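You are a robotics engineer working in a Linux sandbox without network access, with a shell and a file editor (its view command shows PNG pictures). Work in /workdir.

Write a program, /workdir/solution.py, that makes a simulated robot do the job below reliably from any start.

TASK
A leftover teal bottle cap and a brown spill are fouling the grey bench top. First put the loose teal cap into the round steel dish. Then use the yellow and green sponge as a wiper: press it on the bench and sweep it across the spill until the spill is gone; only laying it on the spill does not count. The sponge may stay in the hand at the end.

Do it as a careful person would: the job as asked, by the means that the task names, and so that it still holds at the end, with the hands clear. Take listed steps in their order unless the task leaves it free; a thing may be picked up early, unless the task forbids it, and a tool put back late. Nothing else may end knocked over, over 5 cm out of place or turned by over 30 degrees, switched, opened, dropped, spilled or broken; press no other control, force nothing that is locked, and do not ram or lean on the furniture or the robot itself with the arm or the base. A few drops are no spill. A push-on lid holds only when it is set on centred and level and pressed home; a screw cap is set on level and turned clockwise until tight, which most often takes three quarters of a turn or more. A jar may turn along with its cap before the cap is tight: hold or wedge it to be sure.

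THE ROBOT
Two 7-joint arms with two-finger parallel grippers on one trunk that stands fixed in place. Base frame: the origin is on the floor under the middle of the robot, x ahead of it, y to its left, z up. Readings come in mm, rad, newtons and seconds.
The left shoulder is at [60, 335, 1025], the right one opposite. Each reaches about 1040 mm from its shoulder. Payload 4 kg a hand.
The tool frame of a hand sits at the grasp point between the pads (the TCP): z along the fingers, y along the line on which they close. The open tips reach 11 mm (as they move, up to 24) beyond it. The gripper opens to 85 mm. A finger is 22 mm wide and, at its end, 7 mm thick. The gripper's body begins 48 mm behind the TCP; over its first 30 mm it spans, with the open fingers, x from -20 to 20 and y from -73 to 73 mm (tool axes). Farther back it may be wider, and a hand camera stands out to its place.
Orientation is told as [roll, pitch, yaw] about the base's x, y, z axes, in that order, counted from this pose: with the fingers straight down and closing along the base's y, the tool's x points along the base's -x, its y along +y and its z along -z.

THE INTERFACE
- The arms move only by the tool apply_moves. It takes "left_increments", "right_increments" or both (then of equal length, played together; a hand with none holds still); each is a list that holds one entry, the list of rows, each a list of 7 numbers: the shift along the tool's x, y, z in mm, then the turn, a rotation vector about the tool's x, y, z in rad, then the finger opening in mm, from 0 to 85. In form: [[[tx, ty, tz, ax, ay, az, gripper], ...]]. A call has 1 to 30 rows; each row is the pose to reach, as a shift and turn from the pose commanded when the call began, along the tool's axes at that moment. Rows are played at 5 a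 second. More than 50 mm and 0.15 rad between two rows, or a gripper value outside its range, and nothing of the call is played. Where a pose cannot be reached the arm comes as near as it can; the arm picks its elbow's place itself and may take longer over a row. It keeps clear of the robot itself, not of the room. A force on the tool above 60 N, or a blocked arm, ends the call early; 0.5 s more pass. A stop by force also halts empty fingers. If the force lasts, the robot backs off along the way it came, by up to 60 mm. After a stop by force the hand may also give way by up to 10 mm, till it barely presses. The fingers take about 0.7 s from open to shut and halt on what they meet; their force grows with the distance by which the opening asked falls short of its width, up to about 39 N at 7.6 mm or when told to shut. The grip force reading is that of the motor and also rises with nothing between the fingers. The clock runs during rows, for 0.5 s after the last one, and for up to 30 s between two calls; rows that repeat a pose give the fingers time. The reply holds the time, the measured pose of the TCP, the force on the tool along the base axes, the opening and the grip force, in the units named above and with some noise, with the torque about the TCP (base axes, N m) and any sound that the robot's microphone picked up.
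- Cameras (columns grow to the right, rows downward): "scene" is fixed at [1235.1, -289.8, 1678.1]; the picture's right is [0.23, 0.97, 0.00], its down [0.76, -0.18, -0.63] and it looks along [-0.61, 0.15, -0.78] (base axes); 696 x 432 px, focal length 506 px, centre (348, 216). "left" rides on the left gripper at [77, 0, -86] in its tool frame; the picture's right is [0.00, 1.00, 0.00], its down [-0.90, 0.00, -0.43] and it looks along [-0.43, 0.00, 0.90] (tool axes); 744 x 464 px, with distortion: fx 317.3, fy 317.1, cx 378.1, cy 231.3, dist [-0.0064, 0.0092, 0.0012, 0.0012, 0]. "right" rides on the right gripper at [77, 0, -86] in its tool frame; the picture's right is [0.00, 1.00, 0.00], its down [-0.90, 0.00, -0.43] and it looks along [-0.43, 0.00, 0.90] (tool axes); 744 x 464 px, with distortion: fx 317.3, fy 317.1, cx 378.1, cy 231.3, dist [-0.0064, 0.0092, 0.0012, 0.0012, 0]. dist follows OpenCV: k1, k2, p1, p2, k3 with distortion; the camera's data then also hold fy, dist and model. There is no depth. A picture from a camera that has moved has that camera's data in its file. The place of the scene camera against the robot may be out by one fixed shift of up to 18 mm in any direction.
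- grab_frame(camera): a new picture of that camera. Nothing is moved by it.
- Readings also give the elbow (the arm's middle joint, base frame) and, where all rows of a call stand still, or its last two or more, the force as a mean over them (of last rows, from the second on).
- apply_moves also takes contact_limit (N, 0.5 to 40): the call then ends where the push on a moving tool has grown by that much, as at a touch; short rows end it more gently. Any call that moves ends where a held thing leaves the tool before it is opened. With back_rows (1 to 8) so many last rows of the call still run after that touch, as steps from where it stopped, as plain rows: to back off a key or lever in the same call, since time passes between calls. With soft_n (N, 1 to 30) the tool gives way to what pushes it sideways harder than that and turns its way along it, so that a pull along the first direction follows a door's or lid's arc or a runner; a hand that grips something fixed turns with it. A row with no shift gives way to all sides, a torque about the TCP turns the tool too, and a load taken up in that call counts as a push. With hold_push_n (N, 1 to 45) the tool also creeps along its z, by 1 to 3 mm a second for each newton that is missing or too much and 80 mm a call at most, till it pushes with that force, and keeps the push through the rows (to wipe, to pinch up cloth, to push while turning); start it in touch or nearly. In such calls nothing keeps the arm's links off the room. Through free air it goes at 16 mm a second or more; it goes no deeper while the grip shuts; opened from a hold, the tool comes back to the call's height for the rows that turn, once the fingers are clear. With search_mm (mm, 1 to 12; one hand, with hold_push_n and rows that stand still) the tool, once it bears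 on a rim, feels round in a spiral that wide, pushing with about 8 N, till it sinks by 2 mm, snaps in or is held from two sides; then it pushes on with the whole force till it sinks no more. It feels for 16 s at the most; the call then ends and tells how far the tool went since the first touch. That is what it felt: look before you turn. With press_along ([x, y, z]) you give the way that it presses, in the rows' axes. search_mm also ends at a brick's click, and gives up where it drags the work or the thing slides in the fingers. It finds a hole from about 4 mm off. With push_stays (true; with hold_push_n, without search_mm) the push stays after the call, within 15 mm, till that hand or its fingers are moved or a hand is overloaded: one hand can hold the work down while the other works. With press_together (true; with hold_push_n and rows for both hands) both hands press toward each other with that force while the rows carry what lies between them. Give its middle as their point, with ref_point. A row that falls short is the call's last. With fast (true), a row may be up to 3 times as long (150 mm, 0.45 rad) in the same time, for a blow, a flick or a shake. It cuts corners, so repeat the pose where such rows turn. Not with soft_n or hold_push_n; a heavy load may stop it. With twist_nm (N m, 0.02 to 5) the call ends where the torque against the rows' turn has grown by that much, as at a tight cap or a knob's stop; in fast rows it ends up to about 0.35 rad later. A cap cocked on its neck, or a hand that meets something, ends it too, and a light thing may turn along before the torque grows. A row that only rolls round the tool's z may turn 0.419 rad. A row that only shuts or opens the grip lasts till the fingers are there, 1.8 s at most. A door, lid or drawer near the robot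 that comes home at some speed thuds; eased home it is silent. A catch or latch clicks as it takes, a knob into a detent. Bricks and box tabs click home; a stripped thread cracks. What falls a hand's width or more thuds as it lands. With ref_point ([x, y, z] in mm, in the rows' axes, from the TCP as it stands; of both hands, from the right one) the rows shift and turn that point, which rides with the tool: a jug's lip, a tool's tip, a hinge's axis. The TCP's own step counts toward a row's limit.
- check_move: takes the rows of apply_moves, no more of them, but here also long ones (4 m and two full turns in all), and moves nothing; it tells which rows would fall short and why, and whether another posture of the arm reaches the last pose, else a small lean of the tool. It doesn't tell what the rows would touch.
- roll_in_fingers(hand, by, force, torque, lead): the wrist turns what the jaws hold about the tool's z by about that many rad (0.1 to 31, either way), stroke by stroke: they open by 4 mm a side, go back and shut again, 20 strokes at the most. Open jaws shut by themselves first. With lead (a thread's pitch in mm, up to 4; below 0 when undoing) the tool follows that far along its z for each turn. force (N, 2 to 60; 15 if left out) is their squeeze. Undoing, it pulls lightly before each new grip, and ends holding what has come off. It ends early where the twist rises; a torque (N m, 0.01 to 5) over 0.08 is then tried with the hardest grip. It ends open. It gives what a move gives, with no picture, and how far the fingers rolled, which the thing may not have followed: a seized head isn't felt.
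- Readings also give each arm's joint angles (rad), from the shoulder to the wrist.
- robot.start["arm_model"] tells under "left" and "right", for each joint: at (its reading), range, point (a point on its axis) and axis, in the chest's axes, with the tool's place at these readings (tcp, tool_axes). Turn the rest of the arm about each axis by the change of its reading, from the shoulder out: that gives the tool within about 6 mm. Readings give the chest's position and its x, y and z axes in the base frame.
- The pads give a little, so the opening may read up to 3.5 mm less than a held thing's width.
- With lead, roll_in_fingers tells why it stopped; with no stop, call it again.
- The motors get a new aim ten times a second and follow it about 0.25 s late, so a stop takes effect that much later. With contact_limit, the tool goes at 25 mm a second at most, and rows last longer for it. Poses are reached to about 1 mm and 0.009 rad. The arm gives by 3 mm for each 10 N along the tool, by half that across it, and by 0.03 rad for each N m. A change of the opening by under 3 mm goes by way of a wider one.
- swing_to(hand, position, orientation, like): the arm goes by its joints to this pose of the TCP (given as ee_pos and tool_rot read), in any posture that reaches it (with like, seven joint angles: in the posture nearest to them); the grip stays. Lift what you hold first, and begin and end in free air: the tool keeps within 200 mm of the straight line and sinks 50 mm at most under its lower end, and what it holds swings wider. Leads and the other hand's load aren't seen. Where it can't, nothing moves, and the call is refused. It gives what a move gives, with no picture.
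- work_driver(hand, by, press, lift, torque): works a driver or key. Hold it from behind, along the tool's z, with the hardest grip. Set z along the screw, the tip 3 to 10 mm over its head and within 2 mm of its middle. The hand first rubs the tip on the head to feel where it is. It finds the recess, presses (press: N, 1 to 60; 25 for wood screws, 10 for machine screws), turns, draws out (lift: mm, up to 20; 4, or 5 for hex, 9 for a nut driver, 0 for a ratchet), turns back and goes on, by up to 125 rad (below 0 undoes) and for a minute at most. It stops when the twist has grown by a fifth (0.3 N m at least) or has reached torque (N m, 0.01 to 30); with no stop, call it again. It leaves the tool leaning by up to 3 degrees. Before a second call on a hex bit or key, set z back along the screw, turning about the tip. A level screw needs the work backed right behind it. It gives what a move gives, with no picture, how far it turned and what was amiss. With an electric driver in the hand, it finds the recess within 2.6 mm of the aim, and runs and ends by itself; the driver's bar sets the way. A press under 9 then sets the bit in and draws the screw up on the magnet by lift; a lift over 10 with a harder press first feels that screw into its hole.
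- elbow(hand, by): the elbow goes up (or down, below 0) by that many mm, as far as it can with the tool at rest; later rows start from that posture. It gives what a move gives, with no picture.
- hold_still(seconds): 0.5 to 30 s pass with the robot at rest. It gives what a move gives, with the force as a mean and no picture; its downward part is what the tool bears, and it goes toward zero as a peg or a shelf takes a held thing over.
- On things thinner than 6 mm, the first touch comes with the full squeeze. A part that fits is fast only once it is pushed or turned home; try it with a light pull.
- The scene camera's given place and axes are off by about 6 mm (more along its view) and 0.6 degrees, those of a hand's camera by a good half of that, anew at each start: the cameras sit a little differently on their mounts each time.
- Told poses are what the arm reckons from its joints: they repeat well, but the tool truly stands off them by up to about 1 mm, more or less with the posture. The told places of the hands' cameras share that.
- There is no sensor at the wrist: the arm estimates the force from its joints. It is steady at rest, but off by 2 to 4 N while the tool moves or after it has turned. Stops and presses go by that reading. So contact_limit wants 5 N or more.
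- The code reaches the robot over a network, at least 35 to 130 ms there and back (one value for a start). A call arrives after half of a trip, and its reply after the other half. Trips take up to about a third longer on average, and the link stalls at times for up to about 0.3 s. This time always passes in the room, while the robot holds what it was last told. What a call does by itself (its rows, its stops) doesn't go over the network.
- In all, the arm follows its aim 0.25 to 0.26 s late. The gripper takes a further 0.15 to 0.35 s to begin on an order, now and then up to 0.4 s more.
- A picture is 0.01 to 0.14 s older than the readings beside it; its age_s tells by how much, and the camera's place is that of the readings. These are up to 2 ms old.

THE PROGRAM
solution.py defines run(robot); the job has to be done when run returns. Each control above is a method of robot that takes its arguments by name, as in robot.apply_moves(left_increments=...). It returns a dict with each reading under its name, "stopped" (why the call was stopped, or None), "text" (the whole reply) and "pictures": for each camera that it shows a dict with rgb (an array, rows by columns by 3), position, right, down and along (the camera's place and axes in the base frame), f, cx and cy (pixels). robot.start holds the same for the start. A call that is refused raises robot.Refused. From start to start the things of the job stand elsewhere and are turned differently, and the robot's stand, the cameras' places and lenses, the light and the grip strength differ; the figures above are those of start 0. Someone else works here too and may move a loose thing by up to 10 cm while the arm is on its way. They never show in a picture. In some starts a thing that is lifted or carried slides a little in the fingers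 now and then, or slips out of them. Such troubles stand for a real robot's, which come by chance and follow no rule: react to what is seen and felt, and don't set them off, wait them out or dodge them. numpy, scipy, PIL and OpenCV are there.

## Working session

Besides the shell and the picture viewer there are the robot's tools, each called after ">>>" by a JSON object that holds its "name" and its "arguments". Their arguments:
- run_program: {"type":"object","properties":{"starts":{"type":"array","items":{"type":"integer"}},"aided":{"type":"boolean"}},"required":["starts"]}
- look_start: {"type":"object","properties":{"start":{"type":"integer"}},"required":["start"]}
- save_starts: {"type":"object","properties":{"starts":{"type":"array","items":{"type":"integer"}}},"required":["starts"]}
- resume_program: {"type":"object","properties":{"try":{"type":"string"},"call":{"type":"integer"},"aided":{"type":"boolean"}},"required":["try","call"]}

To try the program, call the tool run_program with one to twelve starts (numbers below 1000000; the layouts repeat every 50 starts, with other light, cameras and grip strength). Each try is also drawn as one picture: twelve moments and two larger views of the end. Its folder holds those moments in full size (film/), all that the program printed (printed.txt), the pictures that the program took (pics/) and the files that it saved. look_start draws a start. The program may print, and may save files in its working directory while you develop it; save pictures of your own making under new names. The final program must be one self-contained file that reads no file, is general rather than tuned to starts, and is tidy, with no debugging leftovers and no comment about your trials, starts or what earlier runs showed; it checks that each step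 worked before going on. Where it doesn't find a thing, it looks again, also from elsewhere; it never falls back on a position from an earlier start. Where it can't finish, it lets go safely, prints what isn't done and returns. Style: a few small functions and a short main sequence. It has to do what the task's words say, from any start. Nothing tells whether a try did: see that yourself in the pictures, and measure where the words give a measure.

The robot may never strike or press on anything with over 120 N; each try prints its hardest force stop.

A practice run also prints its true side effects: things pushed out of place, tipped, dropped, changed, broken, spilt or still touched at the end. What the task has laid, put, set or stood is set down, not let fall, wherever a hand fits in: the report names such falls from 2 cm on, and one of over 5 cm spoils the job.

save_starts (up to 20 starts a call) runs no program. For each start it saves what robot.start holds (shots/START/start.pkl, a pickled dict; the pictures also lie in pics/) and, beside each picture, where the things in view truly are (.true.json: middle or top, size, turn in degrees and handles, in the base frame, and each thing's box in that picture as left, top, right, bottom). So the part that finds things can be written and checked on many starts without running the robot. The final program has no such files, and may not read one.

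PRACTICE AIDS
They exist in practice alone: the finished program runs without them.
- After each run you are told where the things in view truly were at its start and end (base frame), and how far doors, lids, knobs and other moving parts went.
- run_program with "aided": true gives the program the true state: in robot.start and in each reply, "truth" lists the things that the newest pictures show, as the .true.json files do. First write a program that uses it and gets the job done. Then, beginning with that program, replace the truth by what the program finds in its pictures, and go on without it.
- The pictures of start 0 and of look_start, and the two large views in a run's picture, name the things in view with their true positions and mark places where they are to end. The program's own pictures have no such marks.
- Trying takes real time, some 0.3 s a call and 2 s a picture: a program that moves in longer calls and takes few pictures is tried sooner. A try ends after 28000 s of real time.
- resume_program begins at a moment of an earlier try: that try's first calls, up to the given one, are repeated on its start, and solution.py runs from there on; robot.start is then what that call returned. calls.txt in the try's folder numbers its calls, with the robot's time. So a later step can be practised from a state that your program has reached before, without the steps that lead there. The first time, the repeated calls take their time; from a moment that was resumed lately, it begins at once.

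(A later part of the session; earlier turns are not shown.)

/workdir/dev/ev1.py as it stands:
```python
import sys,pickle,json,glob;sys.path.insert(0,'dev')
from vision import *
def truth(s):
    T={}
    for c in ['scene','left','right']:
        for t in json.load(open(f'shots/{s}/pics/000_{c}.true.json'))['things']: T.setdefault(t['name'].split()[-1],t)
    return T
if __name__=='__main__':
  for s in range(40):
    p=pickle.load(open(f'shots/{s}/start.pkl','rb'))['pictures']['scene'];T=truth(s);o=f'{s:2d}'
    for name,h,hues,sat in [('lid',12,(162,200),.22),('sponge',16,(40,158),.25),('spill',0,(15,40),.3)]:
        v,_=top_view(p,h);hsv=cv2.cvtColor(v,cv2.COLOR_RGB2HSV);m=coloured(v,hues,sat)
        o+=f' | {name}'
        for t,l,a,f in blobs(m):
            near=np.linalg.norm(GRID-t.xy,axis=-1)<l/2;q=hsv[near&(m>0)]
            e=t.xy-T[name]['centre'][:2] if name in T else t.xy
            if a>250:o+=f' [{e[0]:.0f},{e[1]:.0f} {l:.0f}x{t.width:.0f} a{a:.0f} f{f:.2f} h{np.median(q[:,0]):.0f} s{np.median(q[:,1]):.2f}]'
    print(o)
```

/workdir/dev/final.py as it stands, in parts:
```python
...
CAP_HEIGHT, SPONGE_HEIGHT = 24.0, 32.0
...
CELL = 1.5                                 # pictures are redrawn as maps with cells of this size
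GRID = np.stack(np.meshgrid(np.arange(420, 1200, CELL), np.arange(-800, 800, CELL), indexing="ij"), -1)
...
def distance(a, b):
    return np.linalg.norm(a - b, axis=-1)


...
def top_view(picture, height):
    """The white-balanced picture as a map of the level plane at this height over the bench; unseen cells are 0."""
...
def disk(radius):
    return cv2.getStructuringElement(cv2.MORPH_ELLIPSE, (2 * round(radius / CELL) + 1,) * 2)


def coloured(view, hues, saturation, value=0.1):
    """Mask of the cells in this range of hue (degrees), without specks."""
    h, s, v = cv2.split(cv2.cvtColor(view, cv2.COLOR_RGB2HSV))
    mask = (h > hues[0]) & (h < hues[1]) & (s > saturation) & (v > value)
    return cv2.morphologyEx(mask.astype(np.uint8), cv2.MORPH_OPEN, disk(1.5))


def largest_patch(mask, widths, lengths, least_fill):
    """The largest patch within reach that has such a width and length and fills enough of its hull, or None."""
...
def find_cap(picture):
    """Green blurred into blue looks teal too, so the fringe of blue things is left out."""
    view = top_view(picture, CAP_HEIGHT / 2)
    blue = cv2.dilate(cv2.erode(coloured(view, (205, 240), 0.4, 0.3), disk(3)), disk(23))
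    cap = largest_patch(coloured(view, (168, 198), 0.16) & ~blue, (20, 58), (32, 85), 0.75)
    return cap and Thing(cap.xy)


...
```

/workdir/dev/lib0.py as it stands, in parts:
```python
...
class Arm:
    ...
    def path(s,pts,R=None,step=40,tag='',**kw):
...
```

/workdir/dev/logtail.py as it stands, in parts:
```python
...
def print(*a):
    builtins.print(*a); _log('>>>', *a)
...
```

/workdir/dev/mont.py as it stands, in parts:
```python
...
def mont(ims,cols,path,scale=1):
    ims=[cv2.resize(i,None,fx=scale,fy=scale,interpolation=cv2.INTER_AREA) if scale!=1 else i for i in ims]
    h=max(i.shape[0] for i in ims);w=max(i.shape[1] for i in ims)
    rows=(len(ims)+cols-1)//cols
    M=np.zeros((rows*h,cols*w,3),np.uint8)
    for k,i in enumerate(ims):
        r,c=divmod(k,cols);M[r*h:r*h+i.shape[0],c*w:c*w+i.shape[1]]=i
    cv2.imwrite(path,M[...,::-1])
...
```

```bash
cd /workdir && ls runs/006_start15 runs/006_start15/pics; head -90 runs/006_start15/log.txt | cut -c1-260
```

```text
runs/006_start15:
calls.txt
film
film.png
log.txt
pics
printed.txt
solution.py

runs/006_start15/pics:
000_left.json
000_left.png
000_right.json
000_right.png
000_scene.json
000_scene.png
005_scene.json
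005_scene.png
006_scene.json
006_scene.png
008_right.json
008_right.png
011_right.json
011_right.png
022_scene.json
022_scene.png
023_scene.json
023_scene.png
025_right.json
025_right.png
028_right.json
028_right.png
037_right.json
037_right.png
039_right.json
039_right.png
046_right.json
046_right.png
049_scene.json
049_scene.png
050_scene.json
050_scene.png
052_right.json
052_right.png
054_right.json
054_right.png
055_scene.json
055_scene.png
057_right.json
057_right.png
059_right.json
059_right.png
060_scene.json
060_scene.png
062_right.json
062_right.png
064_right.json
064_right.png
065_scene.json
065_scene.png
067_scene.json
067_scene.png
068_scene.json
068_scene.png
070_right.json
070_right.png
072_right.json
072_right.png
073_scene.json
073_scene.png
075_right.json
075_right.png
077_right.json
077_right.png
078_scene.json
078_scene.png
080_right.json
080_right.png
082_right.json
082_right.png
083_scene.json
083_scene.png
085_scene.json
085_scene.png
086_scene.json
086_scene.png
088_right.json
088_right.png
090_right.json
090_right.png
091_scene.json
091_scene.png
093_right.json
093_right.png
095_right.json
095_right.png
096_scene.json
096_scene.png
098_right.json
098_right.png
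100_right.json
100_right.png
101_scene.json
101_scene.png
103_scene.json
103_scene.png
104_scene.json
104_scene.png
106_right.json
106_right.png
108_right.json
108_right.png
109_scene.json
109_scene.png
111_right.json
111_right.png
113_right.json
113_right.png
114_scene.json
114_scene.png
116_right.json
116_right.png
118_right.json
118_right.png
119_scene.json
119_scene.png
121_scene.json
121_scene.png
122_scene.json
122_scene.png
124_right.json
124_right.png
126_right.json
126_right.png
127_scene.json
127_scene.png
129_right.json
129_right.png
131_right.json
131_right.png
132_scene.json
132_scene.png
134_right.json
134_right.png
136_right.json
136_right.png
137_scene.json
137_scene.png
#1 t8.3 l [462.5, 335.0, 1077.8] az0 tilt30 F[0.8, -2.9, 2.6] w85.1 f0.0 q[-0.0, -0.1, 0.0, 2.0, -0.0, 0.7, 0.0]  TRUE lid [810.0, 150.0, 872.0] 0 TRUE steel [683.0, -191.0, 881.0] 0 TRUE spong [719.0, 482.0, 876.0] 
#2 t16.1 r [462.6, -335.1, 1077.4] az0 tilt30 F[-1.6, 2.0, -3.7] w85.1 f0.1 q[-0.1, -0.1, -0.0, 2.0, -0.0, 0.7, 0.0] 
#3 pic scene
    find_dish ([681.0, -218.0], 0, 0)
#4 pic scene
    find_cap ([816.1, 133.3], 0, 0)
#5 t21.2 r [768.0, 102.3, 959.2] az31 tilt35 F[-3.7, 1.5, -3.6] w85.1 f0.1 q[0.5, 1.0, -0.3, 0.8, 0.3, 0.8, -0.1] 
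#6 pic right
    find_cap ([812.1, 155.8], 0, 0)
#7 t22.5 r [763.7, 125.2, 955.8] az33 tilt37 F[-2.4, 1.3, -4.6] w85.1 f0.0 q[0.5, 1.0, -0.3, 0.8, 0.3, 0.7, -0.1] 
#8 pic right
    find_cap ([813.9, 155.0], 0, 0)
#9 t24.4 r [805.8, 149.0, 919.9] az33 tilt37 F[-3.4, 1.9, -4.1] w64.3 f0.0 q[0.5, 1.2, -0.3, 0.5, 0.3, 0.9, -0.1] 
#10 t27.2 r [806.9, 149.3, 881.4] az33 tilt37 F[0.2, -0.6, 2.0] w64.3 f0.1 q[0.5, 1.2, -0.3, 0.5, 0.3, 0.8, -0.1] ['cont'] TOUCH
#11 t28.1 r [806.1, 149.3, 888.4] az33 tilt37 F[0.2, -0.3, -0.1] w64.3 f0.0 q[0.5, 1.2, -0.3, 0.5, 0.3, 0.8, -0.1] 
#12 t29.7 r [806.8, 149.2, 889.4] az33 tilt37 F[-0.1, -0.7, 0.8] w39.0 f40.8 q[0.5, 1.2, -0.3, 0.5, 0.3, 0.8, -0.1]  TRUE lid [810.0, 152.0, 872.0] 0
#13 t31.7 r [806.3, 149.4, 945.6] az33 tilt37 F[0.3, -0.6, -0.1] w39.0 f40.5 q[0.5, 1.2, -0.3, 0.4, 0.3, 0.9, -0.1]  TRUE lid [809.0, 152.0, 928.0] 0
#14 t35.1 r [633.1, -225.2, 943.2] az11 tilt38 F[0.0, -1.6, 1.0] w0.0 f30.5 q[0.1, 0.4, -0.1, 1.9, 0.3, 0.1, -0.3]  STOP stopped in row 12 (right hand): the held thing left the tool; the commanded pose is now the measured one TRUE lid [724.0, -40.0, 872.0] 180
>>> Setback in put_cap_in_dish: it slipped out of the fingers
#15 t36.7 r [633.2, -224.8, 954.9] az11 tilt38 F[1.4, -1.5, 1.2] w0.0 f30.4 q[0.1, 0.4, -0.1, 1.9, 0.3, 0.2, -0.2] 
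#16 t38.7 r [461.8, -334.1, 1077.4] az-0 tilt30 F[0.7, 0.5, 1.7] w0.0 f30.3 q[-0.2, -0.1, -0.2, 2.0, -0.1, 0.7, 0.1] 
#17 pic scene
    find_dish ([721.5, -288.5], 0, 0)
#18 pic scene
    find_cap ([727.5, -61.5], 0, 0)
#19 t43.9 r [682.9, -80.5, 956.2] az23 tilt29 F[0.6, 0.4, 0.3] w0.0 f30.8 q[0.2, 0.6, -0.3, 1.4, 0.3, 0.6, -0.2] 
#20 pic right
    find_cap ([728.7, -33.8], 0, 0)
#21 t45.3 r [684.9, -51.3, 955.9] az24 tilt30 F[-0.3, 0.5, 0.7] w0.0 f30.6 q[0.2, 0.7, -0.3, 1.4, 0.4, 0.6, -0.3] 
#22 pic right
    find_cap ([729.1, -37.9], 0, 0)
#23 t47.1 r [722.2, -42.1, 919.1] az24 tilt30 F[-0.4, -1.4, 2.1] w64.3 f0.0 q[0.2, 0.8, -0.3, 1.3, 0.4, 0.6, -0.2] 
#24 t50.0 r [723.6, -42.1, 881.2] az24 tilt30 F[-0.4, 0.2, 0.7] w64.3 f0.7 q[0.3, 0.8, -0.3, 1.3, 0.4, 0.5, -0.3] ['cont'] TOUCH
#25 t51.6 r [722.9, -41.3, 887.8] az24 tilt30 F[0.5, 0.4, -0.6] w64.3 f0.1 q[0.3, 0.8, -0.3, 1.3, 0.4, 0.5, -0.3] 
#26 t53.5 r [722.8, -41.1, 888.2] az24 tilt30 F[1.1, 0.7, -0.7] w38.7 f40.6 q[0.3, 0.8, -0.3, 1.3, 0.4, 0.5, -0.3] 
#27 t54.7 r [722.2, -40.5, 944.2] az24 tilt30 F[0.0, 0.9, -2.3] w38.7 f40.5 q[0.3, 0.8, -0.3, 1.3, 0.3, 0.7, -0.2]  TRUE lid [724.0, -39.0, 928.0] 180
#28 t57.0 r [674.4, -291.8, 945.2] az4 tilt30 F[-0.5, 0.7, -0.1] w38.7 f40.9 q[-0.1, 0.5, -0.2, 1.7, 0.3, 0.5, -0.2]  TRUE lid [676.0, -291.0, 929.0] 180
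#29 pic right TRUE lid [676.0, -292.0, 929.0] 180
    find_dish ([730.5, -252.5], 0, 0)
#30 t58.7 r [683.0, -258.7, 943.2] az7 tilt30 F[1.6, 0.9, -1.7] w38.7 f40.5 q[-0.0, 0.5, -0.2, 1.6, 0.3, 0.5, -0.2]  TRUE lid [685.0, -258.0, 927.0] 180
#31 pic right TRUE lid [684.0, -258.0, 926.0] 180
    find_dish ([730.5, -255.5], 0, 0)
#32 t60.8 r [723.3, -256.3, 944.4] az7 tilt30 F[0.4, 0.6, -0.5] w38.7 f41.0 q[-0.0, 0.6, -0.2, 1.5, 0.3, 0.5, -0.2]  TRUE lid [725.0, -256.0, 928.0] 180
#33 t63.7 r [723.6, -255.8, 902.1] az7 tilt30 F[0.7, 0.3, 1.5] w38.7 f40.5 q[-0.0, 0.7, -0.2, 1.5, 0.3, 0.4, -0.2] ['cont'] TOUCH TRUE lid [725.0, -255.0, 886.0] 180
#34 t65.3 r [723.7, -255.8, 902.1] az7 tilt30 F[0.0, 0.8, 0.8] w62.1 f0.1 q[-0.0, 0.7, -0.2, 1.5, 0.3, 0.4, -0.2] 
#35 t66.6 r [722.5, -256.0, 956.1] az7 tilt30 F[0.5, 0.0, -1.3] w61.4 f0.0 q[-0.0, 0.6, -0.2, 1.5, 0.2, 0.6, -0.2] 
#36 t67.6 r [683.7, -261.7, 956.2] az7 tilt30 F[2.9, -0.3, 0.0] w61.4 f0.0 q[-0.1, 0.5, -0.2, 1.6, 0.2, 0.5, -0.2] 
#37 pic right
    find_cap None
    find_dish ([726.0, -257.0], 0, 0)
>>> Setback in put_cap_in_dish: the cap is not seen in the dish
#38 t71.0 r [462.8, -333.8, 1079.3] az-0 tilt30 F[1.3, -0.9, -1.1] w61.4 f0.1 q[-0.3, -0.1, -0.2, 2.0, -0.1, 0.7, 0.1] 
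#39 pic scene
    find_dish ([721.5, -288.5], 0, 0)
#40 pic scene
    find_cap ([721.0, -289.8], 0, 0)
#41 t74.5 r [674.5, -293.7, 955.3] az4 tilt30 F[0.5, -0.9, -0.6] w62.1 f0.1 q[-0.1, 0.5, -0.2, 1.7, 0.2, 0.5, -0.2] 
#42 pic right
    find_cap ([733.8, -246.4], 0, 0)
#43 t76.0 r [686.0, -252.7, 955.6] az8 tilt30 F[0.1, -1.1, -1.1] w61.4 f0.1 q[-0.0, 0.5, -0.2, 1.6, 0.2, 0.5, -0.2] 
#44 pic right
    find_cap None
#45 pic scene
    find_cap ([722.0, -287.0], 0, 0)
#46 t77.7 r [674.4, -290.3, 956.4] az4 tilt30 F[0.2, 1.1, -0.6] w62.1 f0.0 q[-0.1, 0.5, -0.2, 1.7, 0.2, 0.5, -0.2] 
#47 pic right
    find_cap ([734.1, -246.6], 0, 0)
#48 t79.2 r [687.1, -253.2, 955.4] az7 tilt30 F[0.7, 0.1, -1.9] w61.4 f0.0 q[-0.0, 0.5, -0.2, 1.6, 0.2, 0.5, -0.2] 
#49 pic right
    find_cap None
#50 pic scene
    find_cap ([721.9, -287.2], 0, 0)
#51 t81.0 r [674.6, -290.8, 956.2] az4 tilt30 F[-0.6, 0.7, -0.4] w61.4 f0.1 q[-0.1, 0.5, -0.2, 1.7, 0.3, 0.5, -0.2] 
#52 pic right
    find_cap ([734.0, -246.6], 0, 0)
#53 t82.5 r [687.4, -252.6, 955.7] az8 tilt30 F[-0.5, -1.5, -1.3] w61.4 f0.0 q[-0.0, 0.5, -0.2, 1.6, 0.3, 0.5, -0.2] 
#54 pic right
    find_cap None
#55 pic scene
    find_cap ([722.1, -286.8], 0, 0)
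>>> Setback in put_cap_in_dish: the hand's camera does not confirm the place
#56 t85.5 r [461.5, -334.4, 1077.2] az-0 tilt30 F[0.4, -0.1, -1.3] w61.4 f0.0 q[-0.3, -0.1, -0.2, 2.0, -0.1, 0.7, 0.1] 
#57 pic scene
    find_dish ([721.5, -288.5], 0, 0)
#58 pic scene
    find_cap ([721.1, -289.7], 0, 0)
#59 t89.8 r [673.2, -293.2, 956.2] az3 tilt30 F[0.0, -1.1, -1.8] w61.4 f0.1 q[-0.1, 0.5, -0.2, 1.7, 0.2, 0.5, -0.2] 
#60 pic right
    find_cap ([734.1, -246.4], 0, 0)
#61 t91.2 r [687.1, -253.4, 956.4] az8 tilt30 F[0.8, -0.6, -0.3] w61.4 f0.1 q[-0.0, 0.5, -0.2, 1.6, 0.2, 0.5, -0.2] 
```

View /workdir/runs/006_start15/film.png

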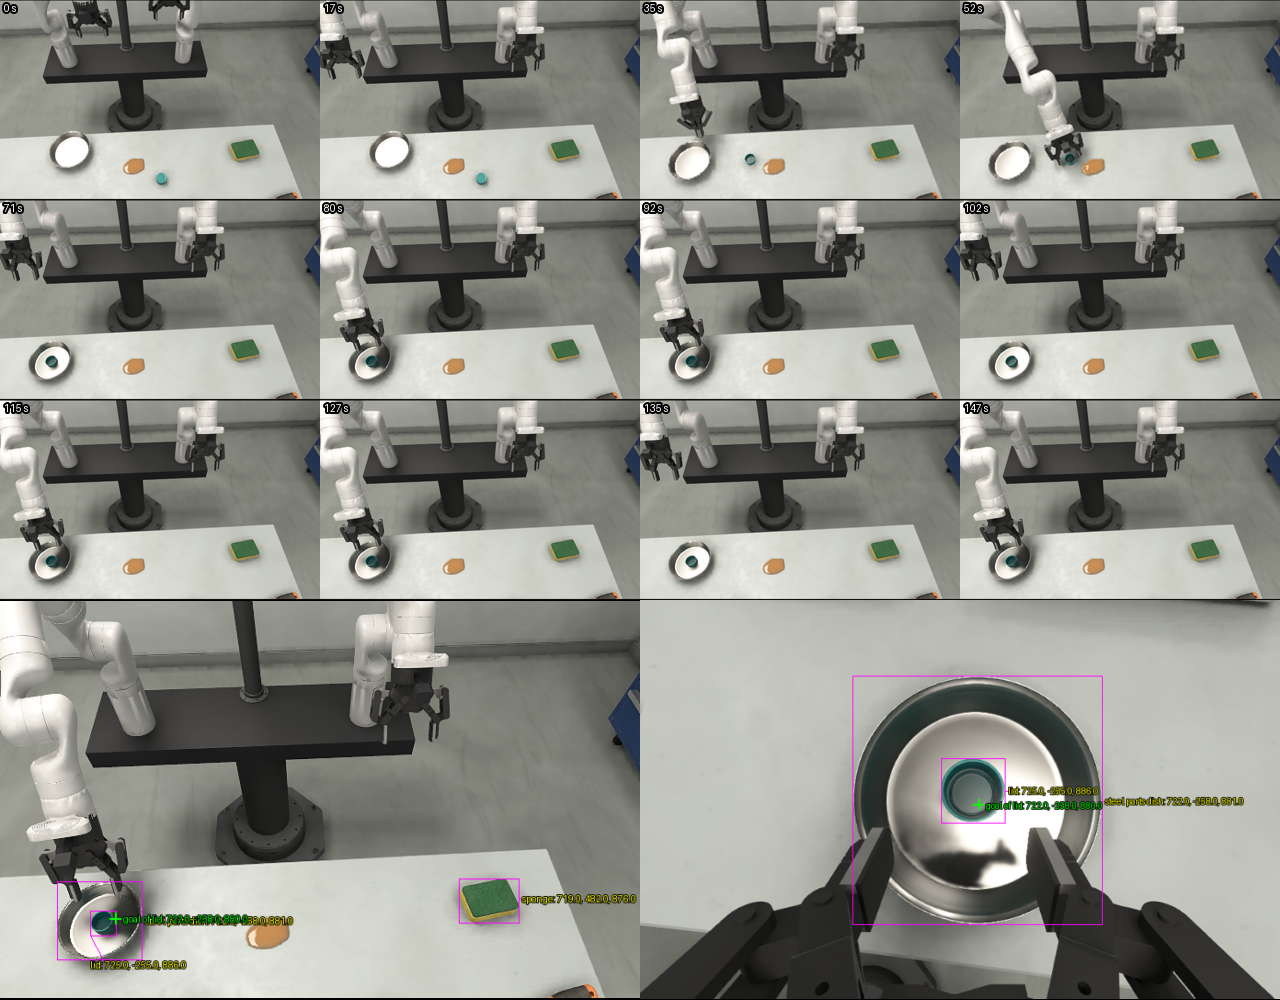

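```bash
cd /workdir && cat dev/ev2.py | head -30; cat dev/mont.py; python - <<'E'
import sys; sys.path.insert(0,'dev')
import cv2, numpy as np
from mont import mont
ims=[cv2.imread(f'runs/006_start15/pics/{n}.png')[:,:,::-1] for n in ('025_right','028_right','037_right','046_right','052_right','054_right')]
mont(ims,2,'dev/t.png',0.9)
E
```

```text
import sys,pickle,json,glob;sys.path.insert(0,'dev')
from vision import *
from ev1 import truth
def load(f):
    p={k:(np.array(v) if isinstance(v,list) else v) for k,v in json.load(open(f[:-4]+'.json')).items()};p['rgb']=cv2.imread(f)[...,::-1].copy();return p
def rep(p,T):
    o=''
    for n,fn in [('lid',find_cap),('sponge',find_sponge),('spill',find_spill)]:
        t=fn(p);o+=f' {n} '+('None' if t is None else f"{np.round(t.xy-(T[n]['centre'][:2] if n in T else 0)).astype(int)} w{t.width:.0f} a{np.degrees(t.heading)%180:.0f}")
    sc,ins=dish_score(p);sc=sc*within_reach(GRID)
    for k in range(2):
        i=np.unravel_index(sc.argmax(),sc.shape);o+=f" | {np.round(GRID[i]-T['dish']['centre'][:2]).astype(int)} {sc[i]:.2f} in{ins[i]:.2f}"
        sc[np.linalg.norm(GRID-GRID[i],axis=-1)<(15 if k==0 and 0 else 60)]=0
    return o
if __name__=='__main__':
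  for s in range(40):
    print(s,rep(pickle.load(open(f'shots/{s}/start.pkl','rb'))['pictures']['scene'],truth(s)))
  for f in sorted(glob.glob('runs/003*/pics/*.png')): print(f[-13:],rep(load(f),truth(0)))
import sys,pickle,numpy as np,cv2
def mont(ims,cols,path,scale=1):
    ims=[cv2.resize(i,None,fx=scale,fy=scale,interpolation=cv2.INTER_AREA) if scale!=1 else i for i in ims]
    h=max(i.shape[0] for i in ims);w=max(i.shape[1] for i in ims)
    rows=(len(ims)+cols-1)//cols
    M=np.zeros((rows*h,cols*w,3),np.uint8)
    for k,i in enumerate(ims):
        r,c=divmod(k,cols);M[r*h:r*h+i.shape[0],c*w:c*w+i.shape[1]]=i
    cv2.imwrite(path,M[...,::-1])
if __name__=='__main__':
    cam=sys.argv[1];a,b=int(sys.argv[2]),int(sys.argv[3])
    ims=[]
    for s in range(a,b):
        d=pickle.load(open(f'shots/{s}/start.pkl','rb'))
        im=d['pictures'][cam]['rgb'].copy()
        cv2.putText(im,str(s),(5,25),0,0.9,(255,0,0),2);ims.append(im)
    mont(ims,3,f'dev/m_{cam}_{a}.png')
```

View /workdir/dev/t.png

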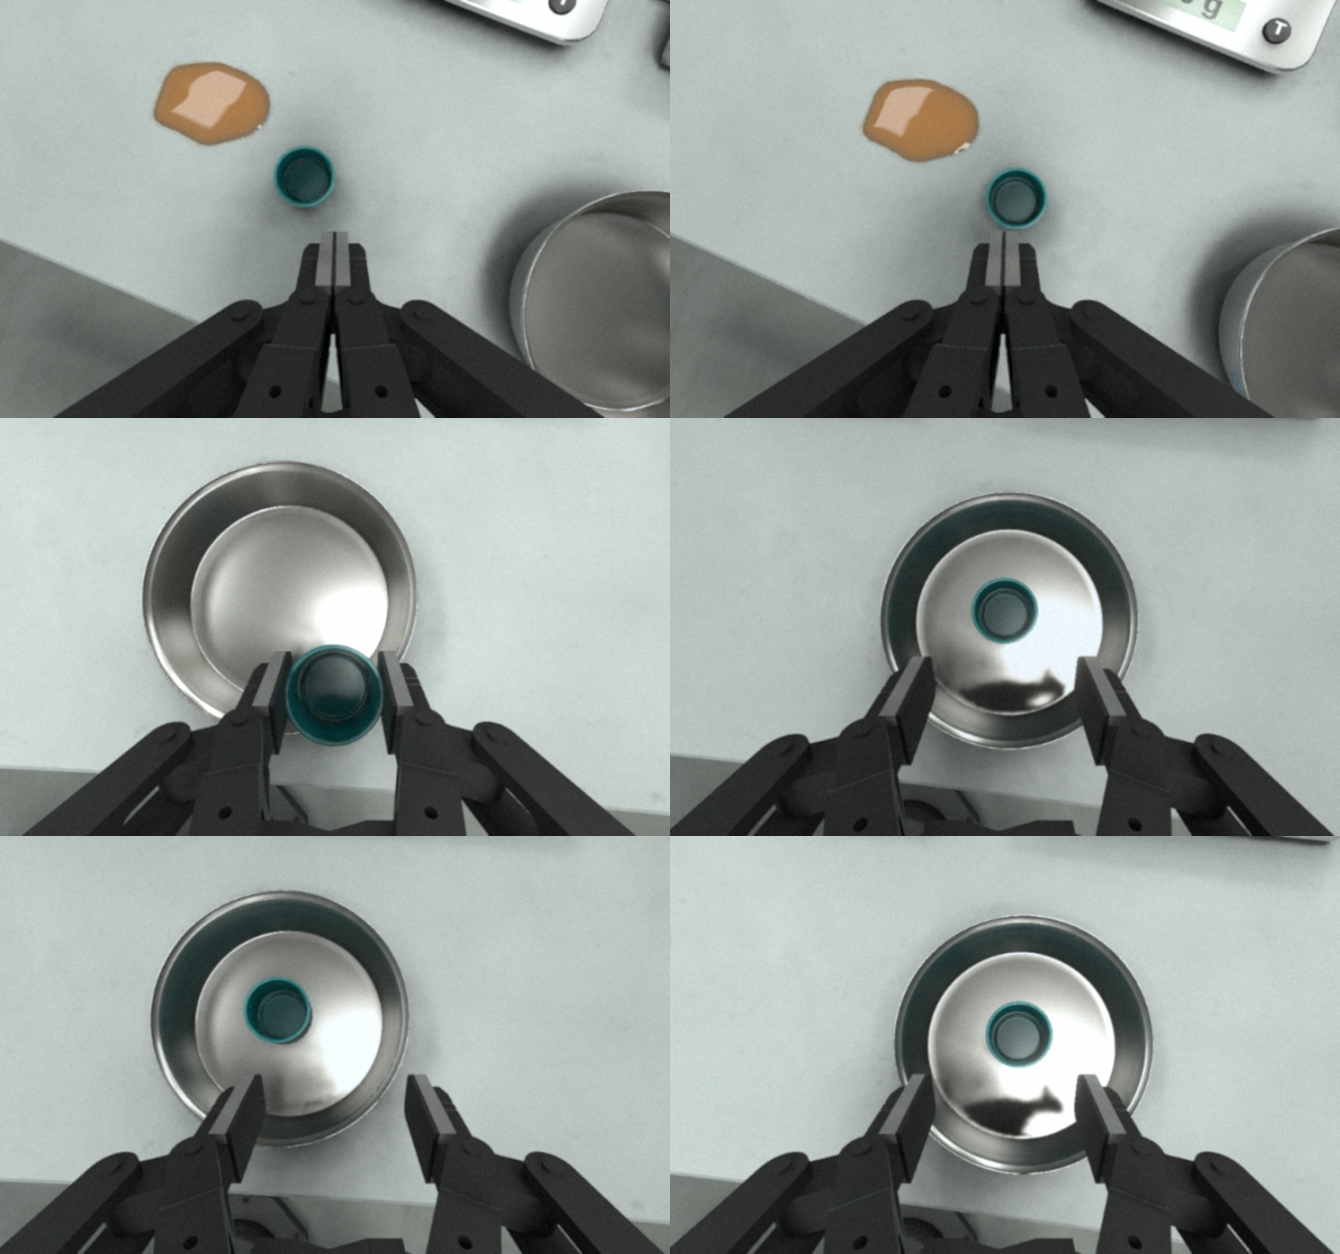

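```bash
cd /workdir && cat > dev/ld.py <<'E'
import json, cv2, numpy as np
def load(f):
    p={k:(np.array(v) if isinstance(v,list) else v) for k,v in json.load(open(f[:-4]+'.json')).items()};p['rgb']=cv2.imread(f)[...,::-1].copy();return p
E
python - <<'E'
import sys; sys.path.insert(0,'dev')
from final import *
from ld import load
from mont import mont
ims=[]
for n,c in (('025_right',(724,-40)),('028_right',(724,-40)),('046_right',(725,-255)),('052_right',(725,-255)),('054_right',(725,-255)),('055_scene',(725,-285))):
    p=load(f'runs/006_start15/pics/{n}.png')
    v=top_view(p,12)
    i,j=int((c[0]-420)/CELL),int((c[1]+800)/CELL)
    sl=np.s_[i-70:i+70,j-70:j+70]
    h,s,val=cv2.split(cv2.cvtColor(v,cv2.COLOR_RGB2HSV))
    m=coloured(v,(168,198),0.16)
    raw=((h>168)&(h<198)&(s>0.16)&(val>0.1))
    chroma=(np.minimum(v[...,1],v[...,2])-v[...,0])
    row=[(v[sl].clip(0,1.3)/1.3*255).astype(np.uint8),np.dstack([m[sl]*255,raw[sl]*255,raw[sl]*255]).astype(np.uint8),np.dstack([(chroma[sl]*800).clip(0,255)]*3).astype(np.uint8),np.dstack([(s[sl]*255).clip(0,255)]*3).astype(np.uint8)]
    ims+= [cv2.resize(r,None,fx=1.6,fy=1.6,interpolation=cv2.INTER_NEAREST) for r in row]
mont(ims,4,'dev/t.png')
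E
```

```text
(no output)
```

View /workdir/dev/t.png

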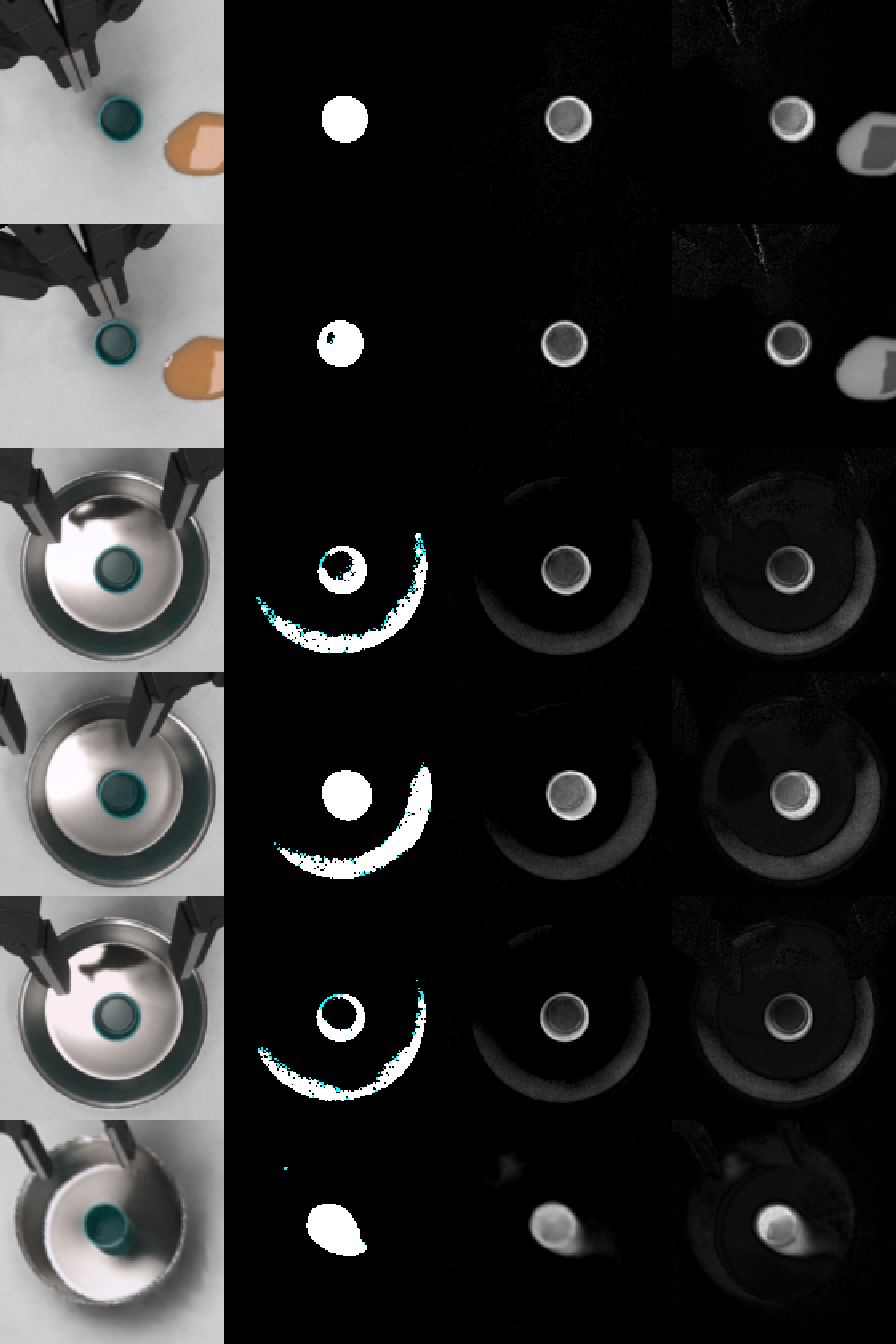

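```bash
cd /workdir && cat dev/ev1.py | head -20; python - <<'E'
import sys,glob,pickle; sys.path.insert(0,'dev')
from final import *
from ld import load
from multiprocessing import Pool
def st(a):
    name,p=a
    v=top_view(p,12); c=find_cap(p)
    if c is None: return name,None
    chroma=(np.minimum(v[...,1],v[...,2])-v[...,0])
    d=distance(GRID,c.xy)
    h,s,val=cv2.split(cv2.cvtColor(v,cv2.COLOR_RGB2HSV))
    k=d<17
    return name,np.round([*np.percentile(chroma[k],[10,50,90]),*np.percentile(h[k],[5,50,95]),np.median(s[k]),np.median(val[k])],2).tolist()
jobs=[(f's{s}',pickle.load(open(f'shots/{s}/start.pkl','rb'))['pictures']['scene']) for s in range(40)]
jobs+=[(f[5:],load(f)) for f in sorted(glob.glob('runs/00[56]*/pics/0[0-3]*_right.png')) if '000_' not in f]
import os; print(os.cpu_count())
with Pool() as P:
    for n,r in P.map(st,jobs):
        if r: print(n,r)
E
```

```text
import sys,pickle,json,glob;sys.path.insert(0,'dev')
from vision import *
def truth(s):
    T={}
    for c in ['scene','left','right']:
        for t in json.load(open(f'shots/{s}/pics/000_{c}.true.json'))['things']: T.setdefault(t['name'].split()[-1],t)
    return T
if __name__=='__main__':
  for s in range(40):
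    p=pickle.load(open(f'shots/{s}/start.pkl','rb'))['pictures']['scene'];T=truth(s);o=f'{s:2d}'
    for name,h,hues,sat in [('lid',12,(162,200),.22),('sponge',16,(40,158),.25),('spill',0,(15,40),.3)]:
        v,_=top_view(p,h);hsv=cv2.cvtColor(v,cv2.COLOR_RGB2HSV);m=coloured(v,hues,sat)
        o+=f' | {name}'
        for t,l,a,f in blobs(m):
            near=np.linalg.norm(GRID-t.xy,axis=-1)<l/2;q=hsv[near&(m>0)]
            e=t.xy-T[name]['centre'][:2] if name in T else t.xy
            if a>250:o+=f' [{e[0]:.0f},{e[1]:.0f} {l:.0f}x{t.width:.0f} a{a:.0f} f{f:.2f} h{np.median(q[:,0]):.0f} s{np.median(q[:,1]):.2f}]'
    print(o)
2
s0 [0.26, 0.47, 0.49, 180.88, 181.86, 182.75, 0.63, 0.76]
s1 [0.24, 0.27, 0.29, 182.6, 184.8, 185.85, 0.28, 1.05]
s2 [0.25, 0.48, 0.5, 181.29, 182.32, 184.22, 0.64, 0.77]
s3 [0.28, 0.43, 0.61, 181.38, 182.36, 183.21, 0.55, 0.91]
s4 [0.24, 0.27, 0.29, 181.92, 183.15, 184.42, 0.31, 0.92]
s5 [0.26, 0.47, 0.49, 182.41, 183.18, 183.89, 0.54, 0.91]
s6 [0.31, 0.49, 0.54, 180.83, 181.54, 182.1, 0.61, 0.83]
s7 [0.26, 0.43, 0.49, 181.32, 182.18, 182.92, 0.58, 0.78]
s8 [0.25, 0.37, 0.39, 181.83, 182.94, 183.54, 0.4, 0.99]
s9 [0.28, 0.43, 0.51, 179.99, 181.7, 183.51, 0.58, 0.81]
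s10 [0.33, 0.5, 0.56, 181.22, 182.71, 183.74, 0.56, 0.94]
s11 [0.28, 0.48, 0.5, 181.41, 182.03, 182.61, 0.63, 0.78]
s12 [0.31, 0.41, 0.44, 181.93, 182.49, 183.24, 0.55, 0.79]
s13 [0.31, 0.46, 0.49, 181.91, 182.45, 183.12, 0.58, 0.83]
s14 [0.26, 0.48, 0.51, 180.98, 182.15, 183.66, 0.65, 0.76]
s15 [0.3, 0.38, 0.41, 181.85, 182.51, 183.59, 0.49, 0.82]
s16 [0.26, 0.42, 0.52, 180.88, 182.07, 182.79, 0.59, 0.78]
s17 [0.3, 0.5, 0.53, 181.34, 181.87, 182.5, 0.65, 0.79]
s18 [0.24, 0.27, 0.3, 181.56, 183.26, 184.34, 0.31, 0.98]
s19 [0.22, 0.25, 0.3, 181.83, 183.65, 185.4, 0.25, 1.1]
s20 [0.32, 0.5, 0.52, 181.67, 182.21, 182.88, 0.64, 0.81]
s21 [0.28, 0.45, 0.51, 181.41, 182.52, 183.88, 0.61, 0.78]
s22 [0.32, 0.43, 0.47, 181.83, 183.23, 184.02, 0.45, 1.03]
s23 [0.24, 0.26, 0.3, 182.96, 185.68, 186.96, 0.25, 1.21]
s24 [0.2, 0.22, 0.26, 182.65, 183.62, 184.27, 0.23, 1.05]
s25 [0.26, 0.31, 0.33, 182.18, 182.78, 183.38, 0.38, 0.87]
s26 [0.28, 0.47, 0.51, 181.15, 181.86, 182.63, 0.62, 0.79]
s27 [0.26, 0.33, 0.36, 181.73, 182.5, 183.09, 0.4, 0.88]
s28 [0.24, 0.41, 0.47, 181.58, 182.81, 183.82, 0.53, 0.89]
s29 [0.28, 0.47, 0.49, 181.45, 182.08, 182.96, 0.64, 0.76]
s30 [0.24, 0.43, 0.46, 181.52, 182.24, 183.12, 0.54, 0.82]
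s31 [0.34, 0.45, 0.55, 179.41, 179.99, 181.21, 0.51, 1.01]
s32 [0.29, 0.45, 0.48, 181.22, 183.04, 184.41, 0.48, 1.02]
s33 [0.3, 0.46, 0.48, 181.11, 182.11, 182.66, 0.61, 0.78]
s34 [0.26, 0.35, 0.37, 181.42, 182.97, 184.24, 0.39, 0.96]
s35 [0.3, 0.39, 0.41, 183.4, 184.68, 185.79, 0.4, 1.08]
s36 [0.28, 0.48, 0.51, 181.34, 181.96, 182.54, 0.64, 0.76]
s37 [0.29, 0.38, 0.42, 181.74, 182.3, 183.16, 0.48, 0.86]
s38 [0.31, 0.47, 0.48, 181.4, 182.76, 183.64, 0.53, 0.93]
s39 [0.29, 0.47, 0.54, 181.13, 182.55, 184.42, 0.62, 0.8]
005_start10/pics/008_right.png [0.32, 0.36, 0.38, 181.02, 181.88, 182.75, 0.55, 0.67]
005_start10/pics/011_right.png [0.29, 0.33, 0.35, 180.74, 181.84, 182.9, 0.56, 0.62]
005_start10/pics/020_right.png [0.13, 0.18, 0.25, 179.71, 181.94, 183.84, 0.35, 0.54]
005_start10/pics/022_right.png [0.13, 0.18, 0.25, 180.29, 182.23, 184.4, 0.37, 0.52]
005_start10/pics/029_right.png [0.22, 0.27, 0.3, 180.89, 182.1, 183.37, 0.39, 0.71]
005_start20/pics/008_right.png [0.31, 0.35, 0.38, 182.35, 182.95, 183.57, 0.55, 0.68]
005_start20/pics/011_right.png [0.3, 0.33, 0.34, 182.18, 182.74, 183.39, 0.57, 0.61]
005_start20/pics/029_right.png [0.23, 0.27, 0.3, 182.66, 183.42, 184.15, 0.42, 0.69]
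005_start25/pics/008_right.png [0.3, 0.35, 0.37, 181.09, 182.16, 183.43, 0.53, 0.69]
005_start25/pics/027_right.png [0.21, 0.26, 0.29, 180.9, 182.4, 183.89, 0.37, 0.75]
005_start35/pics/008_right.png [0.34, 0.37, 0.39, 182.54, 183.13, 183.75, 0.58, 0.68]
005_start35/pics/011_right.png [0.32, 0.35, 0.37, 182.35, 183.01, 183.72, 0.56, 0.66]
005_start35/pics/029_right.png [0.2, 0.24, 0.28, 183.36, 184.38, 185.51, 0.33, 0.8]
006_start1/pics/008_right.png [0.3, 0.34, 0.36, 180.9, 181.88, 182.84, 0.55, 0.65]
006_start1/pics/017_right.png [0.14, 0.17, 0.24, 180.3, 182.1, 183.98, 0.38, 0.51]
006_start1/pics/025_right.png [0.22, 0.29, 0.33, 181.26, 182.35, 183.62, 0.39, 0.78]
006_start15/pics/008_right.png [0.27, 0.32, 0.34, 180.6, 182.02, 183.25, 0.5, 0.67]
006_start15/pics/011_right.png [0.33, 0.36, 0.38, 180.61, 181.75, 182.93, 0.56, 0.67]
006_start15/pics/025_right.png [0.12, 0.13, 0.19, 179.71, 182.43, 185.13, 0.49, 0.28]
006_start15/pics/028_right.png [0.08, 0.09, 0.13, 178.71, 182.49, 187.2, 0.23, 0.39]
006_start18/pics/008_right.png [0.34, 0.38, 0.4, 182.06, 182.75, 183.35, 0.58, 0.7]
006_start18/pics/010_right.png [0.3, 0.34, 0.36, 182.26, 182.99, 183.7, 0.56, 0.65]
006_start18/pics/019_right.png [0.14, 0.18, 0.24, 182.43, 183.87, 185.53, 0.38, 0.54]
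006_start18/pics/022_right.png [0.14, 0.18, 0.24, 182.2, 183.71, 185.42, 0.37, 0.54]
006_start18/pics/029_right.png [0.2, 0.26, 0.3, 182.44, 183.35, 184.46, 0.34, 0.82]
006_start28/pics/008_right.png [0.31, 0.35, 0.37, 180.93, 182.23, 183.38, 0.56, 0.67]
006_start28/pics/010_right.png [0.3, 0.34, 0.36, 181.03, 182.13, 183.31, 0.55, 0.66]
006_start28/pics/020_right.png [0.13, 0.17, 0.25, 180.72, 182.79, 185.37, 0.35, 0.53]
006_start28/pics/022_right.png [0.13, 0.17, 0.25, 180.57, 182.73, 185.57, 0.36, 0.54]
006_start28/pics/029_right.png [0.22, 0.27, 0.31, 181.62, 182.87, 184.24, 0.38, 0.79]
006_start33/pics/008_right.png [0.35, 0.4, 0.41, 181.76, 182.16, 182.56, 0.58, 0.72]
006_start33/pics/011_right.png [0.31, 0.36, 0.38, 181.53, 182.05, 182.56, 0.56, 0.67]
006_start33/pics/029_right.png [0.21, 0.27, 0.3, 181.6, 182.17, 182.84, 0.38, 0.74]
006_start34/pics/008_right.png [0.26, 0.3, 0.34, 180.63, 182.05, 183.58, 0.47, 0.67]
006_start34/pics/011_right.png [0.34, 0.37, 0.39, 180.45, 182.02, 183.25, 0.58, 0.67]
006_start34/pics/032_right.png [0.23, 0.28, 0.31, 180.51, 182.26, 183.98, 0.39, 0.76]
```

```bash
cd /workdir && cat > dev/evcap.py <<'E'
import sys,glob,pickle; sys.path.insert(0,'dev')
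from final import *
from ld import load
from multiprocessing import Pool
def teal_mask(picture,t):
    view = top_view(picture, CAP_HEIGHT / 2)
    blue = cv2.dilate(cv2.erode(coloured(view, (205, 240), 0.4, 0.3), disk(3)), disk(23))
    hue = cv2.cvtColor(view, cv2.COLOR_RGB2HSV)[..., 0]
    return ((abs(hue - 183) < 13) & (np.ptp(view, axis=2) > t)).astype(np.uint8) & ~blue
def st(a):
    name,p=a
    c=find_cap(p); o=name+' old '+('None' if c is None else str(np.round(c.xy)))
    flag=False
    for t in (0.08,0.11,0.14):
        m=teal_mask(p,t)
        n=largest_patch(m,(20,58),(32,85),0.0)
        if n is None: o+=' | None'; flag|=c is not None
        else:
            d=distance(n.xy,c.xy) if c else 999
            o+=f' | {np.round(n.xy)} w{n.width:.0f}'; flag|=d>2.5
            m[distance(GRID,n.xy)<50]=0
            n2=largest_patch(m,(20,58),(32,85),0.0)
            if n2: o+=f' SECOND {np.round(n2.xy)}'; flag=True
    return o if flag else None
jobs=[(f's{s}{c}',pickle.load(open(f'shots/{s}/start.pkl','rb'))['pictures'][c]) for s in range(40) for c in ('scene','left','right')]
jobs+=[(f[5:],load(f)) for f in sorted(glob.glob('runs/00[56]*/pics/0[0-5]*.png')) if '000_' not in f]
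print(len(jobs))
with Pool() as P:
    for r in P.map(st,jobs):
        if r: print(r)
E
time python dev/evcap.py
```

```text
259
s7right old [821. 150.] | [822. 148.] w34 | [822. 148.] w32 | [823. 149.] w31
s32left old [845. 101.] | [842. 101.] w42 | [842. 101.] w41 | [842. 101.] w41
s37right old None | [828. 142.] w27 | [828. 143.] w25 | [834. 146.] w28
005_start10/pics/020_right.png old [ 697. -301.] | [ 698. -302.] w52 | [ 698. -301.] w52 | [ 700. -302.] w47
005_start10/pics/022_right.png old [ 716. -305.] | [ 717. -306.] w56 | [ 717. -306.] w52 | [ 719. -307.] w48
005_start20/pics/019_right.png old None | None | [ 607. -117.] w56 | [ 609. -118.] w51
005_start20/pics/022_right.png old None | None | [ 635. -131.] w57 | [ 636. -132.] w51
005_start20/pics/032_scene.png old [653. -94.] | [651. -93.] w43 | [651. -94.] w39 | [650. -93.] w40
005_start20/pics/033_scene.png old [653. -94.] | [652. -93.] w42 | [651. -94.] w41 | [650. -94.] w40
005_start25/pics/017_right.png old None | None | [ 735. -221.] w57 | [ 735. -221.] w56
005_start25/pics/020_right.png old None | [ 731. -205.] w57 | [ 731. -206.] w56 | [ 732. -205.] w56
005_start25/pics/030_scene.png old [ 757. -224.] | [ 756. -225.] w40 | [ 756. -226.] w40 | [ 755. -227.] w40
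005_start25/pics/031_scene.png old [ 757. -224.] | [ 756. -225.] w40 | [ 756. -226.] w40 | [ 755. -227.] w40
005_start35/pics/020_right.png old None | None | None | [ 667. -351.] w56
005_start35/pics/022_right.png old None | None | None | [ 693. -366.] w57
005_start35/pics/032_scene.png old [ 707. -381.] | [ 708. -383.] w44 | [ 708. -384.] w44 | [ 708. -386.] w40
005_start35/pics/033_scene.png old [ 707. -381.] | [ 707. -382.] w45 | [ 708. -384.] w44 | [ 708. -386.] w40
006_start1/pics/017_right.png old [ 774. -420.] | [ 775. -422.] w55 | [ 775. -422.] w54 | [ 776. -422.] w48
006_start1/pics/027_scene.png old [ 828. -445.] | [ 828. -446.] w44 | [ 828. -447.] w42 | [ 828. -449.] w40
006_start1/pics/028_scene.png old [ 828. -445.] | [ 828. -446.] w44 | [ 828. -447.] w42 | [ 829. -449.] w40
006_start15/pics/037_right.png old None | None | None | [ 669. -288.] w57
006_start15/pics/039_right.png old None | None | None | [ 676. -253.] w52
006_start15/pics/046_right.png old None | [ 733. -251.] w45 | [ 733. -251.] w45 | [ 733. -251.] w43
006_start15/pics/049_scene.png old [ 721. -290.] | [ 720. -291.] w44 | [ 720. -291.] w40 | [ 719. -292.] w39
006_start15/pics/050_scene.png old [ 721. -290.] | [ 720. -291.] w44 | [ 719. -291.] w40 | [ 719. -292.] w39
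006_start15/pics/054_right.png old None | [ 732. -252.] w45 | [ 732. -252.] w45 | [ 733. -252.] w43
006_start15/pics/055_scene.png old [ 722. -287.] | [ 720. -290.] w46 | [ 720. -291.] w44 | [ 719. -291.] w40
006_start15/pics/059_right.png old None | [ 732. -252.] w45 | [ 732. -252.] w45 | [ 732. -252.] w43
006_start18/pics/032_scene.png old [ 681. -436.] | [ 680. -437.] w42 | [ 679. -438.] w41 | [ 678. -440.] w42
006_start18/pics/033_scene.png old [ 681. -436.] | [ 680. -437.] w42 | [ 679. -438.] w41 | [ 678. -441.] w42
006_start28/pics/032_scene.png old None | None | None | [ 800. -501.] w42
006_start28/pics/033_scene.png old None | None | None | [ 800. -500.] w42
006_start33/pics/020_right.png old None | [ 668. -198.] w56 | [ 668. -198.] w54 | [ 668. -198.] w51
006_start33/pics/022_right.png old None | [ 694. -210.] w56 | [ 694. -210.] w54 | [ 695. -211.] w50
006_start34/pics/022_right.png old None | None | None | [ 689. -328.] w56
006_start34/pics/024_right.png old None | None | None | [ 677. -334.] w56
006_start34/pics/034_scene.png old [ 710. -414.] | [ 711. -415.] w46 | [ 711. -417.] w44 | [ 710. -419.] w42
006_start34/pics/035_scene.png old [ 710. -414.] | [ 710. -415.] w45 | [ 711. -417.] w44 | [ 710. -419.] w42
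real	1m26.174s
user	2m38.394s
sys	0m4.934s
```

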